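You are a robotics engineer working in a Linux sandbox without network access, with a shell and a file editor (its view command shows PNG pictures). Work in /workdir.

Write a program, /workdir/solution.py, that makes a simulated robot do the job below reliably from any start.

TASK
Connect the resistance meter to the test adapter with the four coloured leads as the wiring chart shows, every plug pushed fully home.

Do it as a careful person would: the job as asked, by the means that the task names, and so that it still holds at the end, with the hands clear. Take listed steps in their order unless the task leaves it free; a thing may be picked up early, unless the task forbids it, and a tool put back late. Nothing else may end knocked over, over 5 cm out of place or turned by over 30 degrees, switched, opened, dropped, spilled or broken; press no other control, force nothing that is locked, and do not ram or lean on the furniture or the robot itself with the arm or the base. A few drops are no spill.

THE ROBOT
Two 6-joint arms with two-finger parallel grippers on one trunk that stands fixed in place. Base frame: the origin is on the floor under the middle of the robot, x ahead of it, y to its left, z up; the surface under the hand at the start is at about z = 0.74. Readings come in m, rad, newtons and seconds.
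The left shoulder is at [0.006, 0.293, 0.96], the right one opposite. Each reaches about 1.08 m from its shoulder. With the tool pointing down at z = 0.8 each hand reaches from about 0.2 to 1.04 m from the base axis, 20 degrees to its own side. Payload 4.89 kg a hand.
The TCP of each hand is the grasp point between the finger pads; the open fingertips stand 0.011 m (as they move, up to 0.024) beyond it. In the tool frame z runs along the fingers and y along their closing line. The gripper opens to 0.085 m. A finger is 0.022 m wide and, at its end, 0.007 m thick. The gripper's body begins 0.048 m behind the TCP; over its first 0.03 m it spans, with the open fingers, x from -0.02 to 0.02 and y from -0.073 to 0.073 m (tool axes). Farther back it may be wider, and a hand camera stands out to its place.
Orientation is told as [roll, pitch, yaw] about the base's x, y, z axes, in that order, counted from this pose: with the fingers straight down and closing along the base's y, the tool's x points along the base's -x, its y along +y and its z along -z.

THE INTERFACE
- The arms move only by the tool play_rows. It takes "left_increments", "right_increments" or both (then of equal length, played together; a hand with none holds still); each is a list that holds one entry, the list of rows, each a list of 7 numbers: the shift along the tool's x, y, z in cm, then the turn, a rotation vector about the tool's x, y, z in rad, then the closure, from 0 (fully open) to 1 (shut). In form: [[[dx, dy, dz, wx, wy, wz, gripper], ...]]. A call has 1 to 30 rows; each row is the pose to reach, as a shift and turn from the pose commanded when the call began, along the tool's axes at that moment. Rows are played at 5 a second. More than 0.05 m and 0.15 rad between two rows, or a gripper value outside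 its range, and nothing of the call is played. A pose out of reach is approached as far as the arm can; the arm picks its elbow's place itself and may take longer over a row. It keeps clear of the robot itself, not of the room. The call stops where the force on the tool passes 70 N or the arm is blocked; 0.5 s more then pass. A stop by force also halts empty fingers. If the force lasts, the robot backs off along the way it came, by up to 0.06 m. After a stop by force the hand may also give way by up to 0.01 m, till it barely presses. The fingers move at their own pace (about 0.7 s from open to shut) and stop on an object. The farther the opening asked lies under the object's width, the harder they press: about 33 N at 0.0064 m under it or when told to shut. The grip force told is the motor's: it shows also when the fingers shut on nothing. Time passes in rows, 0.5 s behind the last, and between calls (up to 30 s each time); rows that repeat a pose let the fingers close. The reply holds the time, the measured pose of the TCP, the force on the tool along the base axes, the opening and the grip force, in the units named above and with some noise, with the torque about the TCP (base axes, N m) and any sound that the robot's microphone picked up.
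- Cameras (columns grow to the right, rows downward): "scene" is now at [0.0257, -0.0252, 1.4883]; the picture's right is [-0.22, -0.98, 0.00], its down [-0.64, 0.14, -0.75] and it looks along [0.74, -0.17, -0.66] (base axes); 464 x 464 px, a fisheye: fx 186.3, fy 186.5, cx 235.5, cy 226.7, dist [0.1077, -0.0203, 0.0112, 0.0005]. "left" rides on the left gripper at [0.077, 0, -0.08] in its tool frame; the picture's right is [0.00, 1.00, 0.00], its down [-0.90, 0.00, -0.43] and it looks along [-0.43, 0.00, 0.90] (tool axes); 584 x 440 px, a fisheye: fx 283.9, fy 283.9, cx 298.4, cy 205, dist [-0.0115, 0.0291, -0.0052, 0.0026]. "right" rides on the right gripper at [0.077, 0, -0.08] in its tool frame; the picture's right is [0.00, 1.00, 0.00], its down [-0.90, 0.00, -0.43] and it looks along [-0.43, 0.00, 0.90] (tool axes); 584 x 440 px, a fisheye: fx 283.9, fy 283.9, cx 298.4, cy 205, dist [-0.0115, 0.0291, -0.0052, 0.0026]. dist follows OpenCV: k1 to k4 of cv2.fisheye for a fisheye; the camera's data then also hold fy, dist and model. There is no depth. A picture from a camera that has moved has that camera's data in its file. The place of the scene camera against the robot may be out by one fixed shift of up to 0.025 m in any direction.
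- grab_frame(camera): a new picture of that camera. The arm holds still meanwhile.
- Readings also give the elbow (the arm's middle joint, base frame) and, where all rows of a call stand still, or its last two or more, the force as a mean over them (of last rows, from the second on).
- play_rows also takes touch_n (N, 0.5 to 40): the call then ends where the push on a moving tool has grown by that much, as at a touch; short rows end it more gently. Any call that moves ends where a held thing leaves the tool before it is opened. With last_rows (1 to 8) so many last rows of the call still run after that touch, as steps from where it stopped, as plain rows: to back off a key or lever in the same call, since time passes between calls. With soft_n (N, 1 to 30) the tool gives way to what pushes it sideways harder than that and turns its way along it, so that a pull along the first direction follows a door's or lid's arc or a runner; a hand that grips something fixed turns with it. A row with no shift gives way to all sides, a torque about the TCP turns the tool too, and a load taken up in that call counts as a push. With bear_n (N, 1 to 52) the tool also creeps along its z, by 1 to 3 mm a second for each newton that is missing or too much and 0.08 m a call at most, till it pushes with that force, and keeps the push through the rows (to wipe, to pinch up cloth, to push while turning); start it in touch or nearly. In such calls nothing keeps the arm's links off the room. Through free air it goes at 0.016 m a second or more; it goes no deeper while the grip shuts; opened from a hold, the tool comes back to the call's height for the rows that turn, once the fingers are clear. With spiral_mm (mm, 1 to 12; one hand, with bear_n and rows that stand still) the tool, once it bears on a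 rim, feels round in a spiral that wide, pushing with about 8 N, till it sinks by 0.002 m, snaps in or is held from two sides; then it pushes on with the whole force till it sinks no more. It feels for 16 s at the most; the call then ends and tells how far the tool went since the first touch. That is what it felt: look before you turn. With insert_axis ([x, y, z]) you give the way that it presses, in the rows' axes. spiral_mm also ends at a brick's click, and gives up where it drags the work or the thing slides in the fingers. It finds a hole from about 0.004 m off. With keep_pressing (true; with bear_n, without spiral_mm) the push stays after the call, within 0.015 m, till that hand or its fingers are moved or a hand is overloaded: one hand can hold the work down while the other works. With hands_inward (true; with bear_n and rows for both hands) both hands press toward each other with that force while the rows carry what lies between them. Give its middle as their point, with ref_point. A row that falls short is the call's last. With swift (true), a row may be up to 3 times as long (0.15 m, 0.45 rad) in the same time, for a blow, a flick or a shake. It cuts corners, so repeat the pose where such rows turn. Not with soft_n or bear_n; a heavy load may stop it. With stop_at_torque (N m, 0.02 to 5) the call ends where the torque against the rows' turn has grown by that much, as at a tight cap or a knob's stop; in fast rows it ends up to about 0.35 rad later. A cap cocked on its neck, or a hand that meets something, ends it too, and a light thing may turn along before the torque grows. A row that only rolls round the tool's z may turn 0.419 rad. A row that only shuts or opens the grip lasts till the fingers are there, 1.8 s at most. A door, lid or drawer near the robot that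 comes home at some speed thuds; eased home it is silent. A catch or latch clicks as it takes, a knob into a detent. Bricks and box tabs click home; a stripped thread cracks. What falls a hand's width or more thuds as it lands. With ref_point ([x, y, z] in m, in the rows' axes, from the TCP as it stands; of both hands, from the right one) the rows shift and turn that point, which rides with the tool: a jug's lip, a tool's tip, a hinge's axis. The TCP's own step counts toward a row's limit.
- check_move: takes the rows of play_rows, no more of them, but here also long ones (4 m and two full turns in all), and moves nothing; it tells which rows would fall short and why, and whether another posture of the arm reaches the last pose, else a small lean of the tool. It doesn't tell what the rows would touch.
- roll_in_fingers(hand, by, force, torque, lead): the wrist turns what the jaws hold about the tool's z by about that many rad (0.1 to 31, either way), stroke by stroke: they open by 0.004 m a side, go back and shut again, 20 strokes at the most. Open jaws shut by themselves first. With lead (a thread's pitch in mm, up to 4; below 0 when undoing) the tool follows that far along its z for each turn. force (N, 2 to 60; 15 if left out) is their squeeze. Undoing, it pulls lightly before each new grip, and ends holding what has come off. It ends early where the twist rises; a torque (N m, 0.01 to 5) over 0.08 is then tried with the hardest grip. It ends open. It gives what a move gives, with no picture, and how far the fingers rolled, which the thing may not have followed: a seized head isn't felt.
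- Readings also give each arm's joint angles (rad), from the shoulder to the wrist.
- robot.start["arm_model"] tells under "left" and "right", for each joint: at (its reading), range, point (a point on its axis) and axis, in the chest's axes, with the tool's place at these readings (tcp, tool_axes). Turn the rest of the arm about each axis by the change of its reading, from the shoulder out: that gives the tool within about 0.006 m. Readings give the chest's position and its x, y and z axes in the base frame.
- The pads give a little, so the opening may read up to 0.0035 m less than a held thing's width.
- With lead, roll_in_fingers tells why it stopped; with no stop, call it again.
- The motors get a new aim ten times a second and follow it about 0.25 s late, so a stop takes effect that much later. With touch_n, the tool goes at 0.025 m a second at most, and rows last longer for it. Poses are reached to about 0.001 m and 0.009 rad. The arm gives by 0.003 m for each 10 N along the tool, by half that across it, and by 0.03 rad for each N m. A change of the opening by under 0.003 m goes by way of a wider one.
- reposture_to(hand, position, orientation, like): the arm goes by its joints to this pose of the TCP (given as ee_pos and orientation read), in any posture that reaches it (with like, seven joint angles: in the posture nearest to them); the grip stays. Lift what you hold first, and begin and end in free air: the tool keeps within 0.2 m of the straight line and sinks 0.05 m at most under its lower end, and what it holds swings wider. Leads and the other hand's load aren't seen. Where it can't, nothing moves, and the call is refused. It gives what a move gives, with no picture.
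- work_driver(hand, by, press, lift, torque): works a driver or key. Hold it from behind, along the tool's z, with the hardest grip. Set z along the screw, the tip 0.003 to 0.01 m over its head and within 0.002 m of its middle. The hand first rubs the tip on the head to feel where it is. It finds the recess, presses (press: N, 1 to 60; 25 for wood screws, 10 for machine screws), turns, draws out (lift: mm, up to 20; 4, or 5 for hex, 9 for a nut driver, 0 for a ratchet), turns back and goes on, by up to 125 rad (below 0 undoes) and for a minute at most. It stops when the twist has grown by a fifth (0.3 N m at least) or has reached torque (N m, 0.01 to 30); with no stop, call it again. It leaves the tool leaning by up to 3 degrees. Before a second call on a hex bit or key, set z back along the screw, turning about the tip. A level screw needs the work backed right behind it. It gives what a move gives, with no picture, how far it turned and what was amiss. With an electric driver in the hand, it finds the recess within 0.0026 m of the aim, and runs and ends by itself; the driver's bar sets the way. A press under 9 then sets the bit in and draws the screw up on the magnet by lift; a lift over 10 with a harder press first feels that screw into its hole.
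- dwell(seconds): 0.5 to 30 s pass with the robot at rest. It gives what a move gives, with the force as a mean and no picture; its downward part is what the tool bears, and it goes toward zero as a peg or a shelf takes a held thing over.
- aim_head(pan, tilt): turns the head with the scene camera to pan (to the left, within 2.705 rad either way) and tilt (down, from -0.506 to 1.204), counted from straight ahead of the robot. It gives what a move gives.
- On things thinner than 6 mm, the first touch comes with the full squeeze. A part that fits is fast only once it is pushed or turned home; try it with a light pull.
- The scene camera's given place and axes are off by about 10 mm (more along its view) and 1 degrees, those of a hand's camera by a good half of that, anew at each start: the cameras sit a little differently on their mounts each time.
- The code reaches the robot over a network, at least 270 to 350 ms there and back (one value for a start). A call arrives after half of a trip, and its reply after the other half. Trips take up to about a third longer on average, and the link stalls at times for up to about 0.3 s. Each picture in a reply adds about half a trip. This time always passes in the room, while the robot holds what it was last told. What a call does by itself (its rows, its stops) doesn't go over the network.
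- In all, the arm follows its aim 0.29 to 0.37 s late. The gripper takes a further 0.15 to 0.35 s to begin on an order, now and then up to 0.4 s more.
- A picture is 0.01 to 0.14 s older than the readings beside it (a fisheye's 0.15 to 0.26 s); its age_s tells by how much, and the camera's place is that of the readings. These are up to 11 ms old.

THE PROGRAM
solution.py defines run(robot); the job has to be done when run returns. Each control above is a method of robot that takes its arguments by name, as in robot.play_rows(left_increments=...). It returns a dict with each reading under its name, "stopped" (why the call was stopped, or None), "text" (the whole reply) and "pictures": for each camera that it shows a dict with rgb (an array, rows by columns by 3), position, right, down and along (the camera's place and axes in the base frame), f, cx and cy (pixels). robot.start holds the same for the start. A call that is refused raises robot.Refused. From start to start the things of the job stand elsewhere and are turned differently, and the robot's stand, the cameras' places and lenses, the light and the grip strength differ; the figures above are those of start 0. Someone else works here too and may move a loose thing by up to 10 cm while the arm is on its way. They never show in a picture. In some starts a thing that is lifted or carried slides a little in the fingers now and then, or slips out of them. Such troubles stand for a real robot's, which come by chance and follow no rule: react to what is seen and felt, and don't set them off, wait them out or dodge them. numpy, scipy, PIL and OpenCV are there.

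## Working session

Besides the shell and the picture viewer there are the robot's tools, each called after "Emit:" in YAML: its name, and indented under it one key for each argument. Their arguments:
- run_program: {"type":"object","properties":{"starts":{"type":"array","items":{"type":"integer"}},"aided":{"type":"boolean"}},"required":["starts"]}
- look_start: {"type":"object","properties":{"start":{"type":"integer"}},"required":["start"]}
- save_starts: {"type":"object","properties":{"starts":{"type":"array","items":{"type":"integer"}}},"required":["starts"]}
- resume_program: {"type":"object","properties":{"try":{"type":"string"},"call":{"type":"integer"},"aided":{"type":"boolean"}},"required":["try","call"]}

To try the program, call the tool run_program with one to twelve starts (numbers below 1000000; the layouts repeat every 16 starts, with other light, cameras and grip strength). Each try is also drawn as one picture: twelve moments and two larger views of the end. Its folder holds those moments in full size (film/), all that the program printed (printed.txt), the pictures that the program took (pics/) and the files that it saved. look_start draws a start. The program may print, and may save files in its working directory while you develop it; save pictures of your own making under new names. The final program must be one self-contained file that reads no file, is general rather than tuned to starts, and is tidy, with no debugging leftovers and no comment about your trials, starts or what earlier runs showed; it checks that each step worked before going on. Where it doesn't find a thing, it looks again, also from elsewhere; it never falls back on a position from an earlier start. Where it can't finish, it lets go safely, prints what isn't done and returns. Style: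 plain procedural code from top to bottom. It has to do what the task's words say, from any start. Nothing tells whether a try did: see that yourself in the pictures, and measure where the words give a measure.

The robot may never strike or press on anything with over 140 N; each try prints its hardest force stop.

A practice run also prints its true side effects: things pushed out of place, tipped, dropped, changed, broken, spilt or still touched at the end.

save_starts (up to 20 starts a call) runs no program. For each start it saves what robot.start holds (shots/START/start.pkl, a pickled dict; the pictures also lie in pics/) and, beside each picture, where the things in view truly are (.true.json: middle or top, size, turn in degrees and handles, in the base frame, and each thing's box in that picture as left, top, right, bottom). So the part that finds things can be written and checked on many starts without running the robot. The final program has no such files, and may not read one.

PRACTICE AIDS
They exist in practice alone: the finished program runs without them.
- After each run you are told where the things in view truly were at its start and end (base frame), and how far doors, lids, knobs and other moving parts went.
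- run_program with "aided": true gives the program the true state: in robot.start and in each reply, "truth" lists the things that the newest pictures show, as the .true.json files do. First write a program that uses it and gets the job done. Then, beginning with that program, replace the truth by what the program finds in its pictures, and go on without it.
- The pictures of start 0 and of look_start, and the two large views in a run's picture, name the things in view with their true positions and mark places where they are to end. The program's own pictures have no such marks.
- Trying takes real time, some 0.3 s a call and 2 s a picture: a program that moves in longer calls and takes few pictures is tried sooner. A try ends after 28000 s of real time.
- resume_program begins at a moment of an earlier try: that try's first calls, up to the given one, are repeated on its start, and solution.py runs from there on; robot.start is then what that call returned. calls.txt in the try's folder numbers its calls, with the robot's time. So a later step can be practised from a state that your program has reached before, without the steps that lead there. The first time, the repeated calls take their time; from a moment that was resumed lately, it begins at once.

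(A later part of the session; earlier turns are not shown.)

```bash
cd /workdir && cat src/30_sockets.py src/35_chart.py src/40_plugs.py dev/lib.py tmp/tile.py
```

```text
# ---------------------------------------------------------------- sockets and calibration

def ring_match(view, grid, step):
    """How well a socket's ring fits at each grid point: toward 1 if bright, toward -1 if dark."""
    half = int(np.ceil((RING_RADIUS + 0.0028) / step))
    radius = np.hypot(*np.mgrid[-half:half + 1, -half:half + 1]) * step
    ring = np.clip((RING_RADIUS - radius) / 0.0016 + 0.5, 0, 1).astype(np.float32)
    used = ((radius > 0.0046) & (radius <= RING_RADIUS + 0.0028)).astype(np.float32)
    ring = (ring - (ring * used).sum() / used.sum()) * used
    green = sample(view.rgb[..., 1], project(view, grid))
    mean = cv2.filter2D(green, -1, used / used.sum())
    spread = np.maximum(cv2.filter2D(green ** 2, -1, used / used.sum()) - mean ** 2, 0) + 25.0
    return cv2.filter2D(green, -1, ring) / np.sqrt(spread * used.sum() * (ring ** 2).sum())


def best_row(score, grid):
    """The best row of four evenly spaced rings, from left to right, or None."""
    step = grid[1, 0, 0] - grid[0, 0, 0]
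    spots = [np.array(spot, float) for spot in peaks(score, 0.6, 9)[:25]]
    near = cv2.dilate(score, np.ones((3, 3), np.uint8))
    best, found = 0.65, None
    for first in spots:
        for second in spots:
            for apart in (1, 2, 3):
                pitch = (second - first) / apart
                if pitch[1] >= 0 or abs(np.linalg.norm(pitch) * step / SOCKET_PITCH - 1) > 0.12:
                    continue
                for before in range(4 - apart):
                    row = first + np.outer(np.arange(4) - before, pitch)
                    fit = sample(near, row[:, ::-1]).mean()
                    if fit > best:
                        best, found = fit, row
    return None if found is None else grid[0, 0] + np.column_stack([found * step, np.zeros(4)])


def find_sockets(view):
    """Rough places of the meter's four sockets and the adapter's four, or None."""
    rows = []
    for height, sign in ((METER_HEIGHT, -1), (ADAPTER_HEIGHT, 1)):
        middle = on_level(view, view.centre - [0, 60], NOMINAL_TABLE + height)
        grid = level_grid(middle, 0.16, 0.36, 0.001)
        rows.append(best_row(sign * ring_match(view, grid, 0.001), grid))
    if rows[0] is None or rows[1] is None:
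        return None
    red, green, _ = sample(view.rgb, project(view, rows[0] + [0.0062, 0, 0])).T
    redness = red / (green + 10)
    if redness[:2].sum() < redness[2:].sum():
        rows[0] = rows[0][::-1]
    return np.vstack(rows)


def ring_pixels(view, sockets, search):
    """{socket: pixel} for the rings that show clearly within the search distance of their places."""
    step, found = 0.0004, {}
    margin = int(0.012 / step) + 1
    for index, socket in enumerate(sockets):
        line = unit(socket - view.eye)
        if line @ view.axes[:, 2] < np.cos(0.85) or line[2] > -0.4:
            continue
        grid = level_grid(socket, search + margin * step, search + margin * step, step)
        score = ring_match(view, grid, step)[margin:-margin, margin:-margin] * (1 if index >= 4 else -1)
        row, column = np.unravel_index(score.argmax(), score.shape)
        if score[row, column] < 0.88 or min(row, column) == 0 or max(row, column) == len(score) - 1:
            continue
        shift = [(low - high) / (2 * (low + high - 2 * middle)) for low, middle, high in
                 (score[row - 1:row + 2, column], score[row, column - 1:column + 2])]
        found[index] = project(view, grid[row + margin, column + margin] + np.append(shift, 0) * step)
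    return found


def row_points(row):
    """The four sockets of a box, from (x, y, z, direction, pitch) of their row."""
    return row[:3] + np.outer(np.arange(4) - 1.5, heading(row[3]) * row[4])


def calibrate(views, sockets, sockets_known):
    """The camera's mount and the sockets' places that fit all views, and the misfit in pixels."""
    mount = np.zeros(6)
    for search in (0.016, 0.004):
        seen = [ring_pixels(view, sockets, search) for view in views]
        if sum(len(rings) >= 2 for rings in seen) < (2 if sockets_known else 4):
            return mount, sockets, np.inf
        rows = [[*four.mean(0), np.arctan2(*(four[3] - four[0])[1::-1]), SOCKET_PITCH]
                for four in (sockets[:4], sockets[4:])]

        def places(x):
            return sockets if sockets_known else np.vstack([row_points(x[6:11]), row_points(x[11:16])])

        def misfit(x):
            errors = [x[:3] / 0.03, x[3:6] / 0.05]
            for view, rings in zip(views, seen):
                set_mount(view, x[:6])
                errors += [project(view, places(x)[index]) - pixel for index, pixel in rings.items()]
            return np.concatenate(errors)

        start = mount if sockets_known else np.concatenate([mount, *rows])
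        fit = least_squares(misfit, start, loss="soft_l1", f_scale=0.4, x_scale="jac")
        errors = misfit(fit.x)[6:]
        mount, sockets = fit.x[:6], places(fit.x)
    return mount, sockets, np.percentile(np.abs(errors), 80)


# ---------------------------------------------------------------- the chart

def read_chart(view, middle):
    """{colour: (meter socket, adapter socket)} and the chart's x, or None; middle is about its place."""
    step = 0.0012
    across, down = np.meshgrid(np.arange(-0.45, 0.45, step), np.arange(-0.17, 0.17, step))
    wall = middle + np.stack([np.zeros_like(across), -across, -down], axis=-1)
    pixels = project(view, wall)
    maps = {colour: sample(values * view.clear, pixels) for colour, values in view.maps.items()}
    ends = []
    for colour in COLOURS[:3]:
        thick = cv2.GaussianBlur(maps[colour], (0, 0), 0.004 / step)
        spots = np.argwhere(thick > 0.5)
        if len(spots) < 20 or np.ptp(spots[:, 1]) * step < 0.1:
            return None
        ends.append([spots[np.abs(spots[:, 1] - edge) * step < 0.016].mean(axis=0)
                     for edge in (spots[:, 1].min(), spots[:, 1].max())])
    ends = np.array(ends)
    dark = cv2.GaussianBlur(maps["black"], (0, 0), 0.003 / step)
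    columns, pitches = [], []
    for dots in (ends[:, 0], ends[:, 1]):
        order = np.argsort(dots[:, 0])
        fits = []
        for black_row in range(4):
            rows = np.zeros(3, int)
            rows[order] = np.delete(np.arange(4), black_row)
            pitch, top = np.polyfit(rows, dots, 1)
            if np.abs(top + np.outer(rows, pitch) - dots).max() < 0.12 * pitch[0]:
                fits.append((sample(dark, (top + black_row * pitch)[None, ::-1])[0], [*rows, black_row], pitch[0]))
        if not fits or max(fits)[0] < 0.4:
            return None
        columns.append(max(fits)[1])
        pitches.append(max(fits)[2] * step)
    wiring = {colour: (int(left), 4 + int(right)) for colour, left, right in zip(COLOURS, *columns)}
    return wiring, view.eye[0] + (middle[0] - view.eye[0]) * CHART_ROW_PITCH / np.mean(pitches)


# ---------------------------------------------------------------- plugs in pictures

BODY_CORNERS = np.array([[a, s, n] for a in (-1, 1) for s in (-1, 1) for n in (-1, 1)]) * [
    PLUG_LENGTH / 2, PLUG_WIDTH / 2, PLUG_WIDTH / 2]
SLEEVE_ENDS = np.array([[-PLUG_LENGTH / 2, 0, 0], [-PLUG_LENGTH / 2 - 0.010, 0, 0]])
PIN_TIP = np.array([PLUG_LENGTH / 2 + PIN_LENGTH, 0, 0])


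def make_plug(colour, centre, axes):
    """A plug by the middle of its body and its axes: toward the pin's tip, sideways, and the third."""
    return SimpleNamespace(colour=colour, centre=np.array(centre, float), axes=axes, misfit=0.0)


def lying_axes(angle):
    return np.column_stack([heading(angle), heading(angle + np.pi / 2), UP])


def depth_inside(view, centre, axes, pixels):
    """How many pixels each pixel lies inside the outline of a plug's body and cable sleeve."""
    corners = project(view, centre + BODY_CORNERS @ axes.T)
    hull = corners[cv2.convexHull(corners.astype(np.float32), returnPoints=False)[:, 0]]
    edges = np.roll(hull, -1, axis=0) - hull
    inward = edges[:, ::-1] * [-1, 1] / np.maximum(np.linalg.norm(edges, axis=1, keepdims=True), 1e-9)
    body = (pixels @ inward.T - (hull * inward).sum(axis=1)).min(axis=1)
    root, end = project(view, centre + SLEEVE_ENDS @ axes.T)
    share = np.clip((pixels - root) @ (end - root) / max((end - root) @ (end - root), 1e-9), 0, 1)
    radius = (0.0036 - 0.0016 * share) * view.focal[0] / np.linalg.norm(centre - view.eye)
    return np.maximum(body, radius - np.linalg.norm(pixels - root - np.outer(share, end - root), axis=1))


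def fit_plug(views, plug, free):
    """The plug moved to fit its colour in the views; free picks from x, y, z and the three turns."""
    for margin in (0.009, 0.004):
        patches = []
        for view in views:
            scale = view.focal[0] / np.linalg.norm(plug.centre - view.eye)
            half, stride = int(0.045 * scale), 1 + (scale > 1900)
            pixels = np.round(project(view, plug.centre)) + np.mgrid[-half:half:stride, -half:half:stride].reshape(2, -1).T
            pixels = pixels[depth_inside(view, plug.centre, plug.axes, pixels) > -margin * scale]
            shown = sample(view.clear, pixels) > 0.5
            if shown.mean() < 0.85:
                plug = make_plug(plug.colour, plug.centre, plug.axes)
                plug.misfit = np.inf
                return plug
            pixels = pixels[shown]
            area = PLUG_LENGTH * PLUG_WIDTH * (scale / stride) ** 2
            patches.append((view, pixels, sample(view.maps[plug.colour], pixels), area))

        def moved(x):
            change = np.zeros(6)
            change[free] = x
            return plug.centre + change[:3] * 0.001, turn(change[3:] * 0.05) @ plug.axes

        def misfit(x):
            centre, axes = moved(x)
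            return np.concatenate([(ramp(depth_inside(view, centre, axes, pixels) + 0.2, -1.2, 1.2) - seen) / np.sqrt(area)
                                   for view, pixels, seen, area in patches])

        fit = least_squares(lambda x: misfit(x - 1), np.ones(len(free)), diff_step=0.02, max_nfev=25, ftol=1e-3)
        plug = make_plug(plug.colour, *moved(fit.x - 1))
        plug.misfit = 2 * fit.cost / len(views)
    return plug


def spot_plugs(view, colour, height):
    """Plugs of one colour that seem to lie on a level, the best fit first."""
    step = 0.001
    grid = level_grid(on_level(view, view.centre - [0, 80], height + 0.009), 0.22, 0.36, step)
    blobs = (sample(view.maps[colour] * view.clear, project(view, grid)) > 0.5).astype(np.uint8)
    blobs = cv2.morphologyEx(blobs, cv2.MORPH_CLOSE, np.ones((3, 3), np.uint8))
    blobs = cv2.morphologyEx(blobs, cv2.MORPH_OPEN, cv2.getStructuringElement(cv2.MORPH_ELLIPSE, (11, 11)))
    count, labels = cv2.connectedComponents(blobs)
    found = []
    for label in range(1, count):
        points = grid[labels == label][:, :2]
        if not 250 < len(points) < 2200:
            continue
        long, short = np.linalg.svd(points - points.mean(axis=0), full_matrices=False)[2]
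        angle = np.arctan2(long[1], long[0])
        for shift in [0 * long] if len(points) < 1100 else [0 * long, short * 0.008, -short * 0.008, long * 0.016, -long * 0.016]:
            centre = np.append(points.mean(axis=0) + shift, height + PLUG_WIDTH / 2)
            fits = [fit_plug([view], make_plug(colour, centre, lying_axes(angle + half)), [0, 1, 5]) for half in (0, np.pi)]
            found.append(min(fits, key=lambda plug: plug.misfit))
    plugs = []
    for plug in sorted(found, key=lambda plug: plug.misfit):
        if plug.misfit < 0.45 and all(np.linalg.norm(plug.centre - other.centre) > 0.012 for other in plugs):
            plugs.append(plug)
    return plugs


import glob,pickle,json,os,sys,time
def load_src():
    g={}
    exec(compile(''.join(open(f).read() for f in sorted(glob.glob('/workdir/src/*.py'))),'sol','exec'),g); return g
globals().update(load_src())
def L(path): return pickle.load(open(path,'rb'))
def loadpic(png):
    d=json.load(open(png[:-4]+'.json')); d['rgb']=cv2.imread(png)[:,:,::-1].copy(); return d
def full(v,grey=None):
    v.clear=clear_of_hand(v); v.maps=colour_maps(v,bench_grey(v) if grey is None else grey); return v
import sys,cv2,numpy as np
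out=sys.argv[1]; sc=float(sys.argv[2]); cols=int(sys.argv[3])
ims=[]
for f in sys.argv[4:]:
    im=cv2.imread(f); im=cv2.resize(im,None,fx=sc,fy=sc,interpolation=cv2.INTER_CUBIC if sc>1 else cv2.INTER_AREA)
    cv2.putText(im,f.split('/')[-1][:-4],(5,18),0,0.6,(0,255,255),1); ims.append(im)
H=max(i.shape[0] for i in ims);W=max(i.shape[1] for i in ims)
rows=(len(ims)+cols-1)//cols
o=np.zeros((rows*H,cols*W,3),np.uint8)
for k,i in enumerate(ims): o[k//cols*H:k//cols*H+i.shape[0],k%cols*W:k%cols*W+i.shape[1]]=i
cv2.imwrite(out,o)
```

Emit:
run_program:
  starts: [2,0,1,4]
  aided: true

```text
start 2: the program ran to its end; ended at 839 s after 400 calls; force stops 0; side effects: none; picture: runs/006_start2/film.png
truly, at the start (base frame, m): red lead middle [0.809, -0.524, 0.742]; red plug middle [0.66, -0.486, 0.747], turned -63.0 degrees; red plug middle [0.687, -0.537, 0.747], turned -63.0 degrees; yellow lead middle [0.807, 0.115, 0.743]; yellow plug middle [0.657, 0.135, 0.747], turned -86.0 degrees; yellow plug middle [0.661, 0.077, 0.747], turned -86.0 degrees; green lead middle [0.791, -0.667, 0.743]; green plug middle [0.642, -0.637, 0.747], turned -90.0 degrees; green plug middle [0.642, -0.695, 0.747], turned -90.0 degrees; black lead middle [0.848, -0.015, 0.743]; black plug middle [0.728, -0.046, 0.747], turned -91.0 degrees; black plug middle [0.728, -0.104, 0.747], turned -91.0 degrees
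truly, at the end (base frame, m): red lead middle [0.813, -0.251, 0.824]; red plug middle [0.805, -0.417, 0.799], turned -89.0 degrees; red plug middle [0.805, -0.099, 0.809], turned -91.0 degrees; yellow lead middle [0.807, 0.116, 0.743]; yellow plug middle [0.657, 0.135, 0.747], turned -86.0 degrees; yellow plug middle [0.661, 0.077, 0.747], turned -86.0 degrees; green lead middle [0.858, -0.315, 0.83]; green plug middle [0.805, -0.187, 0.811], turned -2.0 degrees; black lead middle [0.75, -0.01, 0.743]; black plug middle [0.644, -0.081, 0.747], turned -75.0 degrees; black plug middle [0.62, -0.064, 0.747], turned -98.0 degrees
red plug is in C
red plug is in FORCE HI
green plug is in D
green plug is in SENSE LO
  return _methods._mean(a, axis=axis, dtype=dtype,
  ret = ret.dtype.type(ret / rcount)
there is no way to grip the black plug
no loose black plug was found
no loose black plug was found
there is no way to grip the black plug
there is no way to grip the black plug
no loose black plug was found
not done: the black plug didn't get into FORCE LO

start 0: the program ran to its end; ended at 698 s after 307 calls; force stops 0; side effects: none; picture: runs/006_start0/film.png
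truly, at the start (base frame, m): red lead middle [0.876, -0.497, 0.742]; red plug middle [0.72, -0.504, 0.747], turned -60.0 degrees; red plug middle [0.749, -0.554, 0.747], turned -60.0 degrees; yellow lead middle [0.97, 0.261, 0.743]; yellow plug middle [0.819, 0.271, 0.747], turned -83.0 degrees; yellow plug middle [0.826, 0.213, 0.747], turned -83.0 degrees; green lead middle [0.927, -0.669, 0.743]; green plug middle [0.786, -0.615, 0.747], turned -100.0 degrees; green plug middle [0.776, -0.672, 0.747], turned -100.0 degrees; black lead middle [0.867, 0.025, 0.743]; black plug middle [0.771, 0.02, 0.747], turned -127.0 degrees; black plug middle [0.737, -0.027, 0.747], turned -127.0 degrees
truly, at the end (base frame, m): red lead middle [0.772, -0.209, 0.797]; red plug middle [0.805, -0.367, 0.799], turned -95.0 degrees; red plug middle [0.805, -0.049, 0.809], turned -93.0 degrees; yellow lead middle [0.97, 0.261, 0.743]; yellow plug middle [0.819, 0.271, 0.747], turned -83.0 degrees; yellow plug middle [0.826, 0.213, 0.747], turned -83.0 degrees; green lead middle [0.82, -0.264, 0.808]; green plug middle [0.805, -0.411, 0.799], turned -90.0 degrees; green plug middle [0.805, -0.137, 0.809], turned -179.0 degrees; black lead middle [0.717, -0.242, 0.778]; black plug middle [0.753, -0.355, 0.747], turned -11.0 degrees; black plug middle [0.636, -0.272, 0.747], turned -151.0 degrees
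red plug is in C
red plug is in FORCE HI
green plug is in D
the green plug stays 2.6 mm out of SENSE LO
green plug is in SENSE LO
the black plug stays 4.4 mm out of B
the black plug stays 6.6 mm out of B
the black plug stays 7.6 mm out of B
the black plug stays 7.3 mm out of B
the black plug stays 6.3 mm out of B
not done: the black plug didn't get into B

start 1: the program ran to its end; ended at 753 s after 360 calls; force stops 0; side effects: ohm black lead a on the floor; ohm black lead b on the floor; picture: runs/006_start1/film.png
truly, at the start (base frame, m): red lead middle [0.809, -0.549, 0.743]; red plug middle [0.693, -0.453, 0.747], turned -113.0 degrees; red plug middle [0.663, -0.505, 0.747], turned -119.0 degrees; yellow lead middle [0.82, 0.243, 0.743]; yellow plug middle [0.669, 0.244, 0.747], turned -79.0 degrees; yellow plug middle [0.68, 0.187, 0.747], turned -79.0 degrees; green lead middle [0.873, -0.535, 0.744]; green plug middle [0.727, -0.573, 0.747], turned -68.0 degrees; green plug middle [0.75, -0.625, 0.747], turned -66.0 degrees; black lead middle [0.81, 0.068, 0.742]; black plug middle [0.681, 0.039, 0.747], turned -90.0 degrees; black plug middle [0.682, -0.019, 0.747], turned -90.0 degrees
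truly, at the end (base frame, m): red lead middle [0.798, -0.189, 0.815]; red plug middle [0.805, -0.317, 0.799], turned -90.0 degrees; red plug middle [0.805, 0.001, 0.809], turned 0.0 degrees; yellow lead middle [0.82, 0.243, 0.743]; yellow plug middle [0.669, 0.244, 0.747], turned -79.0 degrees; yellow plug middle [0.68, 0.187, 0.747], turned -79.0 degrees; green lead middle [0.778, -0.205, 0.821]; green plug middle [0.805, -0.087, 0.809], turned -91.0 degrees; green plug middle [0.805, -0.361, 0.799], turned -90.0 degrees; black lead middle [0.56, -0.118, 0.005]; black plug middle [0.662, 0.027, 0.007], turned -14.0 degrees; black plug middle [0.693, -0.157, 0.007], turned -48.0 degrees
red plug is in C
red plug is in FORCE HI
there is no way to grip the green plug
green plug is in D
green plug is in SENSE LO
there is no way to grip the black plug
no loose black plug was found
no loose black plug was found
there is no way to grip the black plug
there is no way to grip the black plug
there is no way to grip the black plug
no loose black plug was found
not done: the black plug didn't get into FORCE LO

start 4: the program ran to its end; ended at 618 s after 296 calls; force stops 0; side effects: none; picture: runs/006_start4/film.png
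truly, at the start (base frame, m): red lead middle [0.986, -0.6, 0.743]; red plug middle [0.839, -0.565, 0.747], turned -92.0 degrees; red plug middle [0.837, -0.623, 0.747], turned -92.0 degrees; yellow lead middle [0.937, 0.105, 0.743]; yellow plug middle [0.793, 0.15, 0.747], turned -96.0 degrees; yellow plug middle [0.786, 0.092, 0.747], turned -96.0 degrees; green lead middle [0.802, -0.626, 0.742]; green plug middle [0.683, -0.555, 0.747], turned -61.0 degrees; green plug middle [0.711, -0.605, 0.747], turned -61.0 degrees; black lead middle [0.893, -0.015, 0.742]; black plug middle [0.76, 0.043, 0.747], turned -112.0 degrees; black plug middle [0.738, -0.011, 0.747], turned -112.0 degrees
truly, at the end (base frame, m): red lead middle [0.847, -0.246, 0.818]; red plug middle [0.805, -0.417, 0.799], turned -90.0 degrees; red plug middle [0.805, -0.099, 0.809], turned -1.0 degrees; yellow lead middle [0.937, 0.105, 0.743]; yellow plug middle [0.793, 0.15, 0.747], turned -96.0 degrees; yellow plug middle [0.786, 0.092, 0.747], turned -96.0 degrees; green lead middle [0.843, -0.312, 0.822]; green plug middle [0.805, -0.461, 0.799], turned -89.0 degrees; green plug middle [0.805, -0.187, 0.809], turned -90.0 degrees; black lead middle [0.82, -0.318, 0.808]; black plug middle [0.665, -0.332, 0.747], turned -107.0 degrees; black plug middle [0.805, -0.231, 0.809], turned -90.0 degrees
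red plug is in C
red plug is in FORCE HI
green plug is in D
green plug is in SENSE LO
black plug is in FORCE LO
the black plug stays 3.1 mm out of B
not done: the black plug didn't get into B
```

View /workdir/runs/006_start2/film.png

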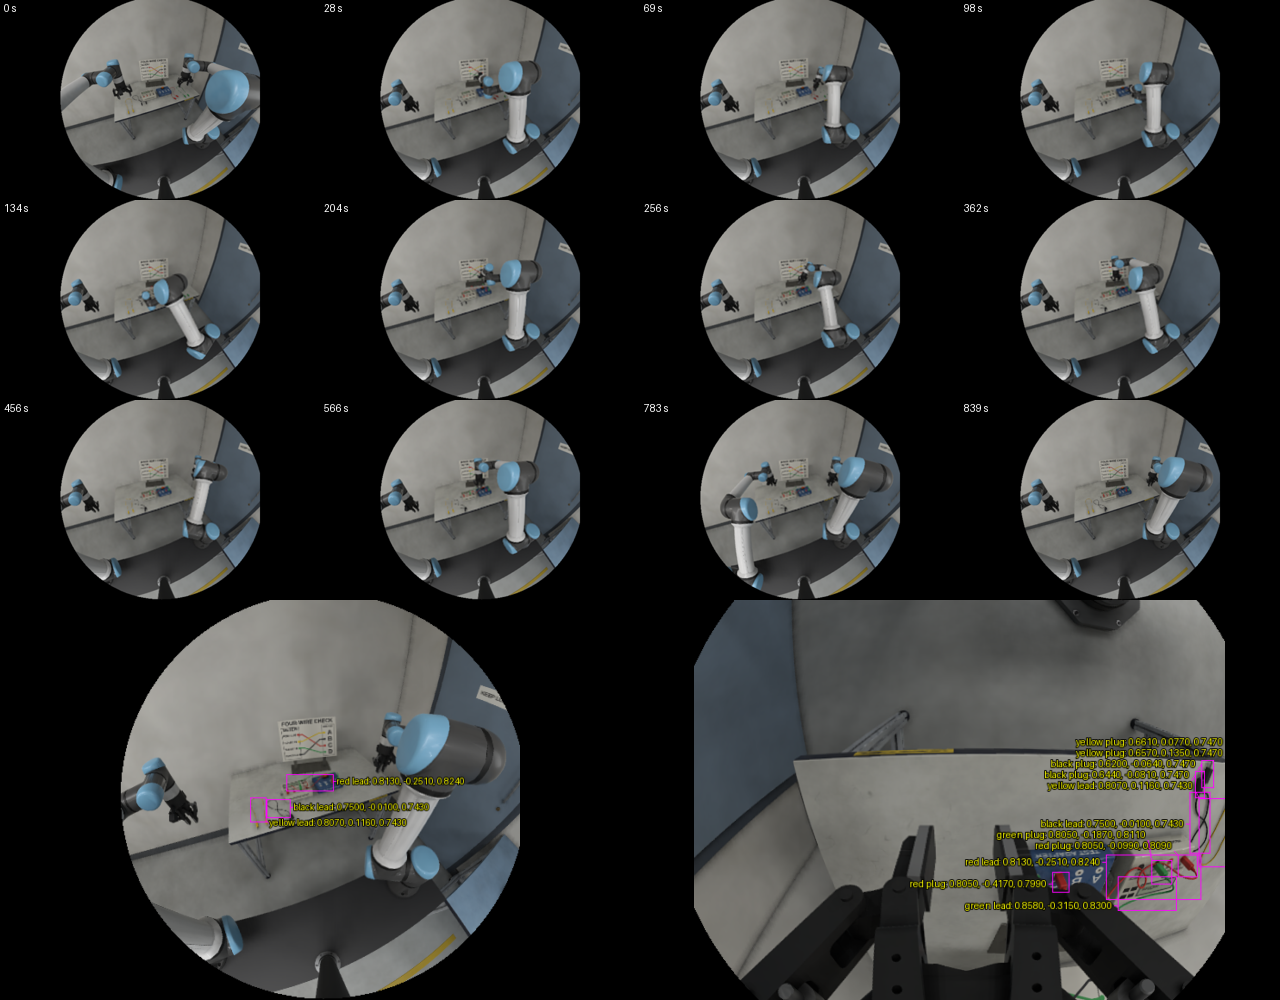

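```bash
cd /workdir && grep -v "   play" runs/006_start2/log.txt | cut -c1-230 | head -120
```

```text
[   6.2 v1]    view r locate_sockets drift [-0.4 -0.7  0.5] 
[  10.5 v2]    view r locate_sockets drift [-0.  -0.   0.5] 
[  14.2 v3]    view r locate_sockets drift [ 0.1 -0.1  0.4] 
[  17.1 v4]    view r locate_sockets drift [0.1 0.2 0.4] 
[  20.4 v5]    view r locate_sockets drift [ 0.  -0.5  0.6] 
[  23.8 v6]    view r locate_sockets drift [ 0.  -0.4  0.6] 
[  23.8 v6] calibrate  -> ([  2.7  -0.7  -0.8 -13.2   1.6   3.5], arr, 0.1106) 
[  28.5 v7]    view r read_wiring drift [-0.4 -0.   0.5] 
[  28.5 v7] read_chart  -> ({'red': (0, 6), 'yellow': (1, 4), 'green': (2, 7), 'black': (3, 5)}, 1.0741) 
[  36.4 v8]    view l calibrate_left drift [ 0.5  0.3 -0.2] 
[  39.5 v9]    view l calibrate_left drift [ 0.2  0.5 -0.1] 
[  42.7 v10]    view l calibrate_left drift [ 0.5  0.4 -0. ] 
[  42.7 v10] calibrate  -> ([-1.6  4.6  0.9 -6.4  1.4  2. ], arr, 0.3196) 
[  49.9 v11]    view r survey drift [-0.4 -0.2  0.8] 
[  54.6 v12]    view r survey drift [-0.2  0.3  0.4] 
[  58.9 v13]    view r survey drift [-0.3 -0.3  0.4] 
[  63.9 v14]    view r find_plug drift [-0.4 -0.4  0.4] 
[  69.5 v15]    view r measure_plug drift [-0.3  0.3  0.4] 
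[  69.5 v15] measure_plug (right, ., <red [ 663.8 -484.7  747.5] a[-89. -46.   0.] m0.04>) -> <red [ 663.6 -484.5  747.5] a[-89. -46.   0.] m0.09> 
[  69.5 v15] find_plug  -> (right, ., <red [ 663.6 -484.5  747.5] a[-89. -46.   0.] m0.09>) 
[  79.5 v15] pick (right, <red [ 663.6 -484.5  747.5] a[-89. -46.   0.] m0.09>, ([ 674.1 -479.   768.5], rpy[ 0.  45.  27.5]), 0.0300) -> <red [-6.4  0.  23.2] a[71.  0. 71.] m0.00> 
[  79.5 v16]    view r plug_in drift [-0.5 -0.1  0.6] HELD true-belief(a,s,n) [-1.5  0.3 -1. ] tilt 90 believed 90
[  87.1 v16] bring_over (6) -> None 
[  87.1 v17]    view r plug_in drift [-0.3 -0.6  0.6] HELD true-belief(a,s,n) [-0.1  0.  -1. ] tilt 1 believed 0
[  93.3 v17] push_home (6) -> -0.0003 
[  93.3 v18]    view r plug_in drift [-0.1  0.   0.6] HELD true-belief(a,s,n) [-0.8  0.1 -0. ] tilt 1 believed 3
[  98.0 v19]    view r plug_in drift [-0.2 -0.3  0.7] 
[  98.0 v19] plug_in (<red [ 663.6 -484.5  747.5] a[-89. -46.   0.] m0.09>, ([ 674.1 -479.   768.5], rpy[ 0.  45.  27.5]), 6) -> None 
[ 101.4 v20]    view r find_plug drift [-0.1 -0.1  0.5] 
[ 106.6 v21]    view r measure_plug drift [-0.1 -0.2  0.8] 
[ 106.6 v21] measure_plug (right, ., <red [ 645.1 -538.7  747.5] a[-82. -57.   0.] m0.03>) -> <red [ 644.9 -538.7  747.5] a[-82. -57.   0.] m0.07> 
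[ 106.6 v21] find_plug  -> (right, ., <red [ 644.9 -538.7  747.5] a[-82. -57.   0.] m0.07>) 
[ 115.7 v21] pick (right, <red [ 644.9 -538.7  747.5] a[-82. -57.   0.] m0.07>, ([ 654.6 -532.   768.5], rpy[ 0.  45.  35.1]), 0.0300) -> <red [-7.8 -0.  23.3] a[71. -0. 71.] m0.00> 
[ 115.7 v22]    view r plug_in drift [-0.2 -0.2  0.8] HELD true-belief(a,s,n) [-1.1  0.4 -1.2] tilt 90 believed 90
[ 127.6 v22] bring_over (0) -> None 
[ 127.6 v23]    view r plug_in drift [ 0.2 -0.3  0.7] HELD true-belief(a,s,n) [-0.   0.1 -0.2] tilt 1 believed 0
[ 134.1 v23] push_home (0) -> -0.0001 
[ 134.1 v24]    view r plug_in drift [-0.  -0.3  0.8] HELD true-belief(a,s,n) [-0.3 -0.4 -0.9] tilt 0 believed 3
[ 138.6 v25]    view r plug_in drift [-0.1 -0.3  0.4] 
[ 138.6 v25] plug_in (<red [ 644.9 -538.7  747.5] a[-82. -57.   0.] m0.07>, ([ 654.6 -532.   768.5], rpy[ 0.  45.  35.1]), 0) -> None 
[ 144.0 v26]    view r find_plug drift [-0.3 -0.2  0.6] 
[ 148.0 v27]    view r measure_plug drift [0.  0.1 0.8] 
[ 148.0 v27] measure_plug (right, ., <green [ 646.3 -637.9  747.5] a[-100.    1.    0.] m0.05>) -> <green [ 646.  -637.9  747.5] a[-100.    0.    0.] m0.10> 
[ 148.0 v27] find_plug  -> (right, ., <green [ 646.  -637.9  747.5] a[-100.    0.    0.] m0.10>) 
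[ 157.7 v27] pick (right, <green [ 646.  -637.9  747.5] a[-100.    0.    0.] m0.10>, ([ 657.8 -637.9  768.5], rpy[-0.  45.  -0.2]), 0.0300) -> <green [-5.6 -0.  23.6] a[70.  0. 71.] m0.00> 
[ 157.7 v28]    view r plug_in drift [-0.2 -0.4  0.7] HELD true-belief(a,s,n) [-0.7 -0.1 -1.1] tilt 90 believed 90
[ 167.9 v28] bring_over (7) -> None 
[ 167.9 v29]    view r plug_in drift [-0.1 -0.2  0.6] HELD true-belief(a,s,n) [ 0.3 -0.6 -0.6] tilt 1 believed 0
[ 174.7 v29] push_home (7) -> -0.0002 
[ 174.7 v30]    view r plug_in drift [-0.2 -0.7  0.7] HELD true-belief(a,s,n) [-0.6 -0.4 -1. ] tilt 1 believed 2
[ 179.1 v31]    view r plug_in drift [ 0.  -0.3  0.7] 
[ 179.1 v31] plug_in (<green [ 646.  -637.9  747.5] a[-100.    0.    0.] m0.10>, ([ 657.8 -637.9  768.5], rpy[-0.  45.  -0.2]), 7) -> None 
[ 182.5 v32]    view r find_plug drift [-0.1 -0.3  0.7] 
[ 186.4 v33]    view r measure_plug drift [-0.1 -0.4  0.7] 
[ 186.4 v33] measure_plug (right, ., <green [ 695.6 -677.   747.5] a[-79. -61.   0.] m0.06>) -> <green [ 695.1 -677.3  747.5] a[-79. -62.   0.] m0.11> 
[ 186.4 v33] find_plug  -> (right, ., <green [ 695.1 -677.3  747.5] a[-79. -62.   0.] m0.11>) 
[ 195.8 v33] pick (right, <green [ 695.1 -677.3  747.5] a[-79. -62.   0.] m0.11>, ([ 704.4 -670.   768.5], rpy[ 0. 45. 38.]), 0.0300) -> <green [-5.5  0.  24. ] a[71.  0. 71.] m0.00> 
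[ 195.8 v34]    view r plug_in drift [-0.4 -0.1  0.3] HELD true-belief(a,s,n) [-0.9 -0.3 -0.7] tilt 90 believed 90
[ 208.2 v34] bring_over (2) -> None 
[ 208.2 v35]    view r plug_in drift [ 0.1 -0.5  0.4] HELD true-belief(a,s,n) [ 0.5 -0.2 -0.5] tilt 1 believed 0
[ 213.0 v35] push_home (2) -> 0.0017 
[ 213.0 v36]    view r plug_in drift [-0.3 -0.2  0.9] HELD true-belief(a,s,n) [ 0.6 -0.4 -0. ] tilt 1 believed 2
[ 217.4 v37]    view r plug_in drift [-0.1 -0.3  0.7] 
[ 217.4 v37] plug_in (<green [ 695.1 -677.3  747.5] a[-79. -62.   0.] m0.11>, ([ 704.4 -670.   768.5], rpy[ 0. 45. 38.]), 2) -> None 
[ 221.7 v38]    view r find_plug drift [ 0.1 -0.4  1. ] 
[ 225.2 v39]    view r measure_plug drift [-0.1 -0.2  1. ] 
[ 225.2 v39] measure_plug (right, ., <black [ 877.8 -493.3  747.5] a[100.   0.   0.] m0.24>) -> None 
[ 227.6 v40]    view r measure_plug drift [-0.2 -0.2  0.8] 
[ 227.6 v40] measure_plug (right, ., <black [ 824.1 -493.3  747.5] a[100.  -2.   0.] m0.42>) -> <black [ 830.8 -483.9  723.6] a[100.  -6.  -2.] m0.27> 
[ 227.6 v40] find_plug  -> (right, ., <black [ 830.8 -483.9  723.6] a[100.  -6.  -2.] m0.27>) 
[ 227.6 v40] fetch TROUBLE there is no way to grip the black plug
[ 227.6 v40] recover (.) -> None 
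[ 231.5 v41]    view r find_plug drift [-0.3 -0.4  0.3] 
[ 237.0 v42]    view r measure_plug drift [-0.1 -0.5  0.4] 
[ 237.0 v42] measure_plug (right, ., <black [ 891.9 -261.1  747.5] a[99. 14.  0.] m0.38>) -> None 
[ 240.2 v43]    view r measure_plug drift [ 0.1 -0.4  0.3] 
[ 240.2 v43] measure_plug (right, ., <black [ 809.3 -261.4  747.5] a[100.  -7.   0.] m0.41>) -> None 
[ 243.2 v44]    view r find_plug drift [-0.2  0.   0.2] 
[ 248.3 v45]    view r measure_plug drift [-0.1 -0.3  0.7] 
[ 248.3 v45] measure_plug (right, ., <black [ 857.5 -261.7  747.5] a[-100.    5.    0.] m0.41>) -> None 
[ 251.4 v46]    view r find_plug drift [-0.3 -0.2  0.5] 
[ 256.0 v47]    view r measure_plug drift [-0.3 -0.6  0.8] 
[ 256.0 v47] measure_plug (right, ., <black [ 857.7 -261.9  747.5] a[-100.    6.    0.] m0.37>) -> None 
[ 258.6 v48]    view r measure_plug drift [-0.4 -0.4  0.6] 
[ 258.6 v48] measure_plug (right, ., <black [ 883.  -261.   747.5] a[-100.    1.    0.] m0.40>) -> None 
[ 262.1 v49]    view r find_plug drift [-0.1 -0.   0.4] 
[ 266.3 v50]    view r measure_plug drift [-0.1  0.1  1. ] 
[ 266.3 v50] measure_plug (right, ., <black [ 876.6 -493.7  747.5] a[100.  -1.   0.] m0.26>) -> None 
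[ 268.4 v51]    view r measure_plug drift [-0.2 -0.4  0.3] 
[ 268.4 v51] measure_plug (right, ., <black [ 863.7 -493.8  747.5] a[100.  -2.   0.] m0.36>) -> None 
[ 272.1 v52]    view r find_plug drift [-0.5  0.1  0.9] 
[ 277.9 v53]    view r measure_plug drift [-0.2 -0.1  0.4] 
[ 277.9 v53] measure_plug (right, ., <black [ 733.8 -105.9  747.5] a[-100.    4.    0.] m0.25>) -> <black [ 733.3 -105.   746.4] a[-100.    1.    5.] m0.14> 
[ 277.9 v53] find_plug  -> (right, ., <black [ 733.3 -105.   746.4] a[-100.    1.    5.] m0.14>) cpu 12.0
[ 277.9 v53] free_spot  -> ([643.7 -81.6 768.9], rpy[-0. -3. 20.]) 
[ 287.8 v53] pick (right, <black [ 733.3 -105.   746.4] a[-100.    1.    5.] m0.14>, ([ 733.3 -105.   767.9], rpy[ 0.   0.  -3.6]), 0.0300) -> <black [-0.6 -0.  20.8] a[100.  -0.  -5.] m0.00> 
[ 297.0 v53] lay_down (right, ([643.7 -81.6 768.9], rpy[-0. -3. 20.])) -> None 
[ 297.0 v53] fetch (right, ., <black [ 733.3 -105.   746.4] a[-100.    1.    5.] m0.14>) -> None 
[ 299.0 v54]    view r find_plug drift [ 0.2 -0.5  0.4] 
[ 303.5 v55]    view r measure_plug drift [-0.1 -0.3  0.3] 
[ 303.5 v55] measure_plug (right, ., <black [679.8 -68.5 747.5] a[-93. -37.   0.] m0.15>) -> <black [681.2 -68.8 743.3] a[-91. -40.  -8.] m0.16> 
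[ 303.5 v55] find_plug  -> (right, ., <black [681.2 -68.8 743.3] a[-91. -40.  -8.] m0.16>) 
[ 303.5 v55] free_spot  -> ([646.7 -80.5 772. ], rpy[-0.   4.8 20. ]) 
[ 312.3 v55] pick (right, <black [681.2 -68.8 743.3] a[-91. -40.  -8.] m0.16>, ([681.2 -68.8 767.9], rpy[ 0.  0. 23.]), 0.0300) -> <black [ 0.8  0.  25.3] a[100.   0.   8.] m0.00> 
[ 321.1 v55] lay_down (right, ([646.7 -80.5 772. ], rpy[-0.   4.8 20. ])) -> None 
[ 321.1 v55] fetch (right, ., <black [681.2 -68.8 743.3] a[-91. -40.  -8.] m0.16>) -> None 
[ 323.2 v56]    view r find_plug drift [ 0.1 -0.1  0.7] 
[ 327.6 v57]    view r measure_plug drift [-0.3 -0.   0.5] 
[ 327.6 v57] measure_plug (right, ., <black [641.  -71.9 747.5] a[-93.  37.   0.] m0.37>) -> None 
[ 330.6 v58]    view r find_plug drift [-0.4 -0.1  0.4] 
[ 335.7 v59]    view r measure_plug drift [-0.2 -0.2  0.9] 
[ 335.7 v59] measure_plug (right, ., <black [640.8 -71.9 747.5] a[-94.  35.   0.] m0.37>) -> None 
[ 341.0 v60]    view r find_plug drift [-0.1 -0.2  0.4] 
[ 345.3 v61]    view r measure_plug drift [-0.1 -0.6  0.4] 
[ 345.3 v61] measure_plug (right, ., <black [ 884.4 -261.1  747.5] a[-100.    3.    0.] m0.37>) -> None 
[ 347.8 v62]    view r measure_plug drift [-0.  -0.3  0.3] 
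[ 347.8 v62] measure_plug (right, ., <black [ 809.7 -261.9  747.5] a[100.  -5.   0.] m0.40>) -> None 
[ 351.4 v63]    view r find_plug drift [-0.2 -0.1  0.5] 
[ 356.1 v64]    view r measure_plug drift [0.2 0.2 0.9] 
[ 356.1 v64] measure_plug (right, ., <black [ 877.8 -493.3  747.5] a[100.   2.   0.] m0.21>) -> None 
```

```bash
cd /workdir && cat > tmp/show.py <<'EOF'
# usage: show.py run_dir out cols scale n1 n2 ...   (views from views.pkl)
import sys,pickle,cv2,numpy as np
V={v['n']:v for v in pickle.load(open(sys.argv[1]+'/views.pkl','rb'))}
out=sys.argv[2]; cols=int(sys.argv[3]); sc=float(sys.argv[4]); ims=[]
for a in sys.argv[5:]:
    crop=None
    if ':' in a:
        a,c=a.split(':'); crop=list(map(int,c.split(',')))
    n=int(a); n=max(V)+1+n if n<0 else n
    im=cv2.imdecode(V[n]['pic']['png'],1)
    if crop: im=im[crop[1]:crop[3],crop[0]:crop[2]]
    im=cv2.resize(im,None,fx=sc,fy=sc,interpolation=cv2.INTER_CUBIC if sc>1 else cv2.INTER_AREA)
    cv2.putText(im,f"{n} {V[n]['who'][0]}",(5,18),0,0.6,(0,255,255),1); ims.append(im)
H=max(i.shape[0] for i in ims);W=max(i.shape[1] for i in ims)
rows=(len(ims)+cols-1)//cols
o=np.zeros((rows*H,cols*W,3),np.uint8)
for k,i in enumerate(ims): o[k//cols*H:k//cols*H+i.shape[0],k%cols*W:k%cols*W+i.shape[1]]=i
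cv2.imwrite(out,o)
EOF
python3 tmp/show.py runs/006_start2 tmp/a.png 3 1 13 37 38 52 53 54 55 56 57
grep "spiral" runs/006_start*/log.txt | cut -c1-420 | sed 's/runs.006_//'
```

```text
start0/log.txt:[ 102.2 v19]    play r 3 spiral ([ 783.9 -366.9  840.8], rpy[  0.  -45.1  -0. ]) err [ -1.6   0.1 -27.2] [  0.5 -65.2   1.3] F [-1.8, 0.7, 4.3] gap 0.0142 stopped in row 3 (right hand): it sank and bears again, or is held from two sides; the commanded pose is now the measured one ['the right tool went since the first touch: [-0.0021, -0.0001, -0.0079]', 'heard: snap']
start0/log.txt:[ 152.6 v25]    play r 3 spiral ([782.2 -49.1 852.7], rpy[  0. -42.  -0.]) err [  0.2   0.1 -28.1] [  -5.  -118.6   -9.5] F [-1.3, 0.5, 0.4] gap 0.0142 stopped in row 3 (right hand): it sank and bears again, or is held from two sides; the commanded pose is now the measured one ['the right tool went since the first touch: [0.0011, 0.0003, -0.019]', 'heard: snap']
start0/log.txt:[ 213.7 v33]    play r 3 spiral ([ 783.3 -410.8  839.6], rpy[  0.  -45.3  -0. ]) err [ -2.4   0.4 -27.3] [ 15.1 -53.2   5.1] F [-0.2, -0.1, 3.1] gap 0.0141 stopped in row 3 (right hand): it sank and bears again, or is held from two sides; the commanded pose is now the measured one ['the right tool went since the first touch: [-0.0013, 0.0001, -0.007]', 'heard: snap']
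start0/log.txt:[ 276.3 v41]    play r 3 spiral ([ 782.9 -137.   850.8], rpy[  0. -45.  -0.]) err [ -2.4  -0.  -25.3] [ -4.3 -81.2   0.5] F [-1.6, 0.5, 4.1] gap 0.014 stopped in row 3 (right hand): it sank and bears again, or is held from two sides; the commanded pose is now the measured one ['the right tool went since the first touch: [-0.0029, -0.0002, -0.0062]', 'heard: snap']
start0/log.txt:[ 321.6 v46]    play r 3 spiral ([ 784.1 -137.   848.7], rpy[ -0.  -45.2   0. ]) err [ -1.5  -0.3 -26.4] [ -4.8 -70.2  -8. ] F [-0.3, 0.3, 1.0] gap 0.0141 stopped in row 3 (right hand): it sank and bears again, or is held from two sides; the commanded pose is now the measured one ['the right tool went since the first touch: [0.0007, -0.0001, -0.0177]', 'heard: snap']
start0/log.txt:[ 419.5 v62]    play r 3 spiral ([ 782.8 -323.   840.6], rpy[  0.  -45.1  -0. ]) err [ -1.2   0.3 -23.9] [ -1.4 -93.2  -9. ] F [-0.9, 0.2, 2.7] gap 0.0137 stopped in row 3 (right hand): it sank and bears again, or is held from two sides; the commanded pose is now the measured one ['the right tool went since the first touch: [-0.0016, 0.001, -0.0169]', 'heard: snap']
start0/log.txt:[ 521.5 v71]    play r 3 spiral ([ 784.3 -323.   840.7], rpy[  0. -45.  -0.]) err [ -2.    0.3 -20.6] [  5.4 -55.2  -3.2] F [-1.6, 0.6, 3.9] gap 0.014 stopped in row 3 (right hand): it sank and bears again, or is held from two sides; the commanded pose is now the measured one ['the right tool went since the first touch: [-0.0021, 0.0003, -0.0065]']
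start0/log.txt:[ 575.4 v76]    play r 3 spiral ([ 784.6 -323.   841.8], rpy[  0.  -45.1  -0. ]) err [ -2.6   1.9 -19.8] [ 19.1 -63.3 -53.6] F [0.6, -0.4, 2.3] gap 0.0142 stopped in row 3 (right hand): it sank and bears again, or is held from two sides; the commanded pose is now the measured one ['the right tool went since the first touch: [-0.0018, 0.0023, -0.0031]']
start0/log.txt:[ 617.9 v81]    play r 3 spiral ([ 783.5 -323.   840.3], rpy[ -0.  -45.2   0. ]) err [ -2.2  -0.  -20.3] [  5.  -70.2   0.2] F [-0.6, -0.3, 2.9] gap 0.0139 stopped in row 3 (right hand): it sank and bears again, or is held from two sides; the commanded pose is now the measured one ['the right tool went since the first touch: [-0.0025, 0.0002, -0.0065]']
start0/log.txt:[ 674.1 v86]    play r 3 spiral ([ 783.2 -323.   841.4], rpy[  0.  -45.2  -0. ]) err [  1.9  -0.4 -19.6] [21.5  3.2 47.3] F [-11.3, 7.1, 8.7] gap 0.0142  ['the right tool went since the first touch: [0.0027, -0.0005, -0.0015]']
start1/log.txt:[ 102.2 v19]    play r 3 spiral ([ 783.1 -316.7  839.8], rpy[ -0.  -45.1   0. ]) err [ -1.3  -0.4 -27. ] [ -1.5 -74.2  -1.4] F [-3.2, 0.8, 1.5] gap 0.0139 stopped in row 3 (right hand): it sank and bears again, or is held from two sides; the commanded pose is now the measured one ['the right tool went since the first touch: [-0.0027, 0.0001, -0.0122]', 'heard: snap']
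start1/log.txt:[ 144.1 v25]    play r 3 spiral ([784.8   1.7 850.3], rpy[ -0.  -44.8   0. ]) err [ -2.7  -0.9 -28.3] [  -5.  -157.2   -0.4] F [-1.6, -1.2, 0.4] gap 0.0138 stopped in row 3 (right hand): it sank and bears again, or is held from two sides; the commanded pose is now the measured one ['the right tool went since the first touch: [-0.003, -0.001, -0.0195]', 'heard: snap']
start1/log.txt:[ 216.9 v35]    play r 3 spiral ([ 784.2 -360.6  840.7], rpy[  0. -45.  -0.]) err [ -1.2  -0.3 -25.3] [  1.6 -18.2  -1.4] F [-0.3, 0.3, 4.0] gap 0.014 stopped in row 3 (right hand): it sank and bears again, or is held from two sides; the commanded pose is now the measured one ['the right tool went since the first touch: [-0.0015, -0.0008, -0.0158]', 'heard: snap']
start1/log.txt:[ 255.1 v41]    play r 3 spiral ([784.  -86.5 850.2], rpy[  0.  -45.1  -0. ]) err [ -1.9  -0.5 -25.8] [  3.7 -32.2   0.7] F [-0.3, -1.4, 2.5] gap 0.0141 stopped in row 3 (right hand): it sank and bears again, or is held from two sides; the commanded pose is now the measured one ['the right tool went since the first touch: [-0.0024, -0.0007, -0.0163]', 'heard: snap']
start2/log.txt:[  93.3 v17]    play r 3 spiral ([ 783.6 -417.3  840.3], rpy[  0. -45.  -0.]) err [ -1.2   0.3 -27.4] [ -2.1 -50.2  -4.7] F [0.4, 0.2, 3.8] gap 0.0137 stopped in row 3 (right hand): it sank and bears again, or is held from two sides; the commanded pose is now the measured one ['the right tool went since the first touch: [-0.0015, -0.0001, -0.0072]', 'heard: snap']
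start2/log.txt:[ 134.1 v23]    play r 3 spiral ([782.8 -99.5 849.5], rpy[  0.  -44.9  -0. ]) err [ -1.3   0.7 -27.2] [  6.  -47.2  12.3] F [0.1, -1.1, 1.3] gap 0.0139 stopped in row 3 (right hand): it sank and bears again, or is held from two sides; the commanded pose is now the measured one ['the right tool went since the first touch: [-0.0011, -0.0001, -0.0073]', 'heard: snap']
start2/log.txt:[ 174.7 v29]    play r 3 spiral ([ 783.9 -461.2  841.2], rpy[  0.  -44.8  -0. ]) err [ -0.9   0.6 -27. ] [  3.5 -38.2   6.2] F [-2.7, 1.5, 3.3] gap 0.0143 stopped in row 3 (right hand): it sank and bears again, or is held from two sides; the commanded pose is now the measured one ['the right tool went since the first touch: [-0.0017, -0.0003, -0.0069]', 'heard: snap']
start2/log.txt:[ 213.0 v35]    play r 3 spiral ([ 783.8 -187.4  851.6], rpy[ -0.  -44.9  -0. ]) err [ -1.  -0. -25.] [ -7.  -35.2   4.7] F [-3.5, -0.2, 2.3] gap 0.0139 stopped in row 3 (right hand): it sank and bears again, or is held from two sides; the commanded pose is now the measured one ['the right tool went since the first touch: [-0.0019, 0.0007, -0.0145]', 'heard: snap']
start4/log.txt:[ 152.7 v25]    play r 3 spiral ([ 782.8 -416.8  840.7], rpy[ -0.  -44.7   0. ]) err [ -1.1  -0.3 -28.4] [ -2.2 -69.2  -2.1] F [0.0, 0.1, 0.8] gap 0.0142 stopped in row 3 (right hand): it sank and bears again, or is held from two sides; the commanded pose is now the measured one ['the right tool went since the first touch: [-0.0019, -0.0001, -0.0082]', 'heard: snap']
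start4/log.txt:[ 225.4 v33]    play r 3 spiral ([784.  -98.8 850.9], rpy[  0.  -44.8  -0. ]) err [ -0.8   0.3 -26.6] [ 13.  -44.2  12.5] F [-0.2, -0.5, 0.5] gap 0.0137 stopped in row 3 (right hand): it sank and bears again, or is held from two sides; the commanded pose is now the measured one ['the right tool went since the first touch: [-0.0008, 0.0001, -0.0072]', 'heard: snap']
start4/log.txt:[ 262.0 v39]    play r 3 spiral ([ 783.5 -460.8  840.6], rpy[ -0.  -44.8  -0. ]) err [ -1.   -0.6 -27.1] [ -5.2 -94.2  -4.7] F [-2.8, 0.8, 1.3] gap 0.0141 stopped in row 3 (right hand): it sank and bears again, or is held from two sides; the commanded pose is now the measured one ['the right tool went since the first touch: [-0.0013, -0.0002, -0.0184]', 'heard: snap']
start4/log.txt:[ 326.7 v47]    play r 3 spiral ([ 783.  -186.8  850.3], rpy[  0.  -45.3  -0. ]) err [ -1.2  -0.4 -27.3] [ -2.  -73.2  -0.1] F [-0.5, 0.3, 2.3] gap 0.0141 stopped in row 3 (right hand): it sank and bears again, or is held from two sides; the commanded pose is now the measured one ['the right tool went since the first touch: [-0.002, 0.0002, -0.016]', 'heard: snap']
start4/log.txt:[ 387.4 v55]    play r 3 spiral ([ 783.8 -230.8  850.4], rpy[  0.  -44.9  -0. ]) err [ -0.6  -0.6 -26.8] [ -3.  -38.2  -4.8] F [1.1, -0.2, 1.9] gap 0.014 stopped in row 3 (right hand): it sank and bears again, or is held from two sides; the commanded pose is now the measured one ['the right tool went since the first touch: [-0.0007, 0.0, -0.0068]', 'heard: snap']
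start4/log.txt:[ 429.8 v61]    play r 3 spiral ([ 781.2 -372.8  840.9], rpy[  0. -46.  -0.]) err [  1.2  -0.4 -24.4] [ -3.  -60.6  -0.1] F [0.3, -0.4, 2.4] gap 0.014 stopped in row 3 (right hand): it sank and bears again, or is held from two sides; the commanded pose is now the measured one ['the right tool went since the first touch: [0.0016, 0.0001, -0.0154]']
```

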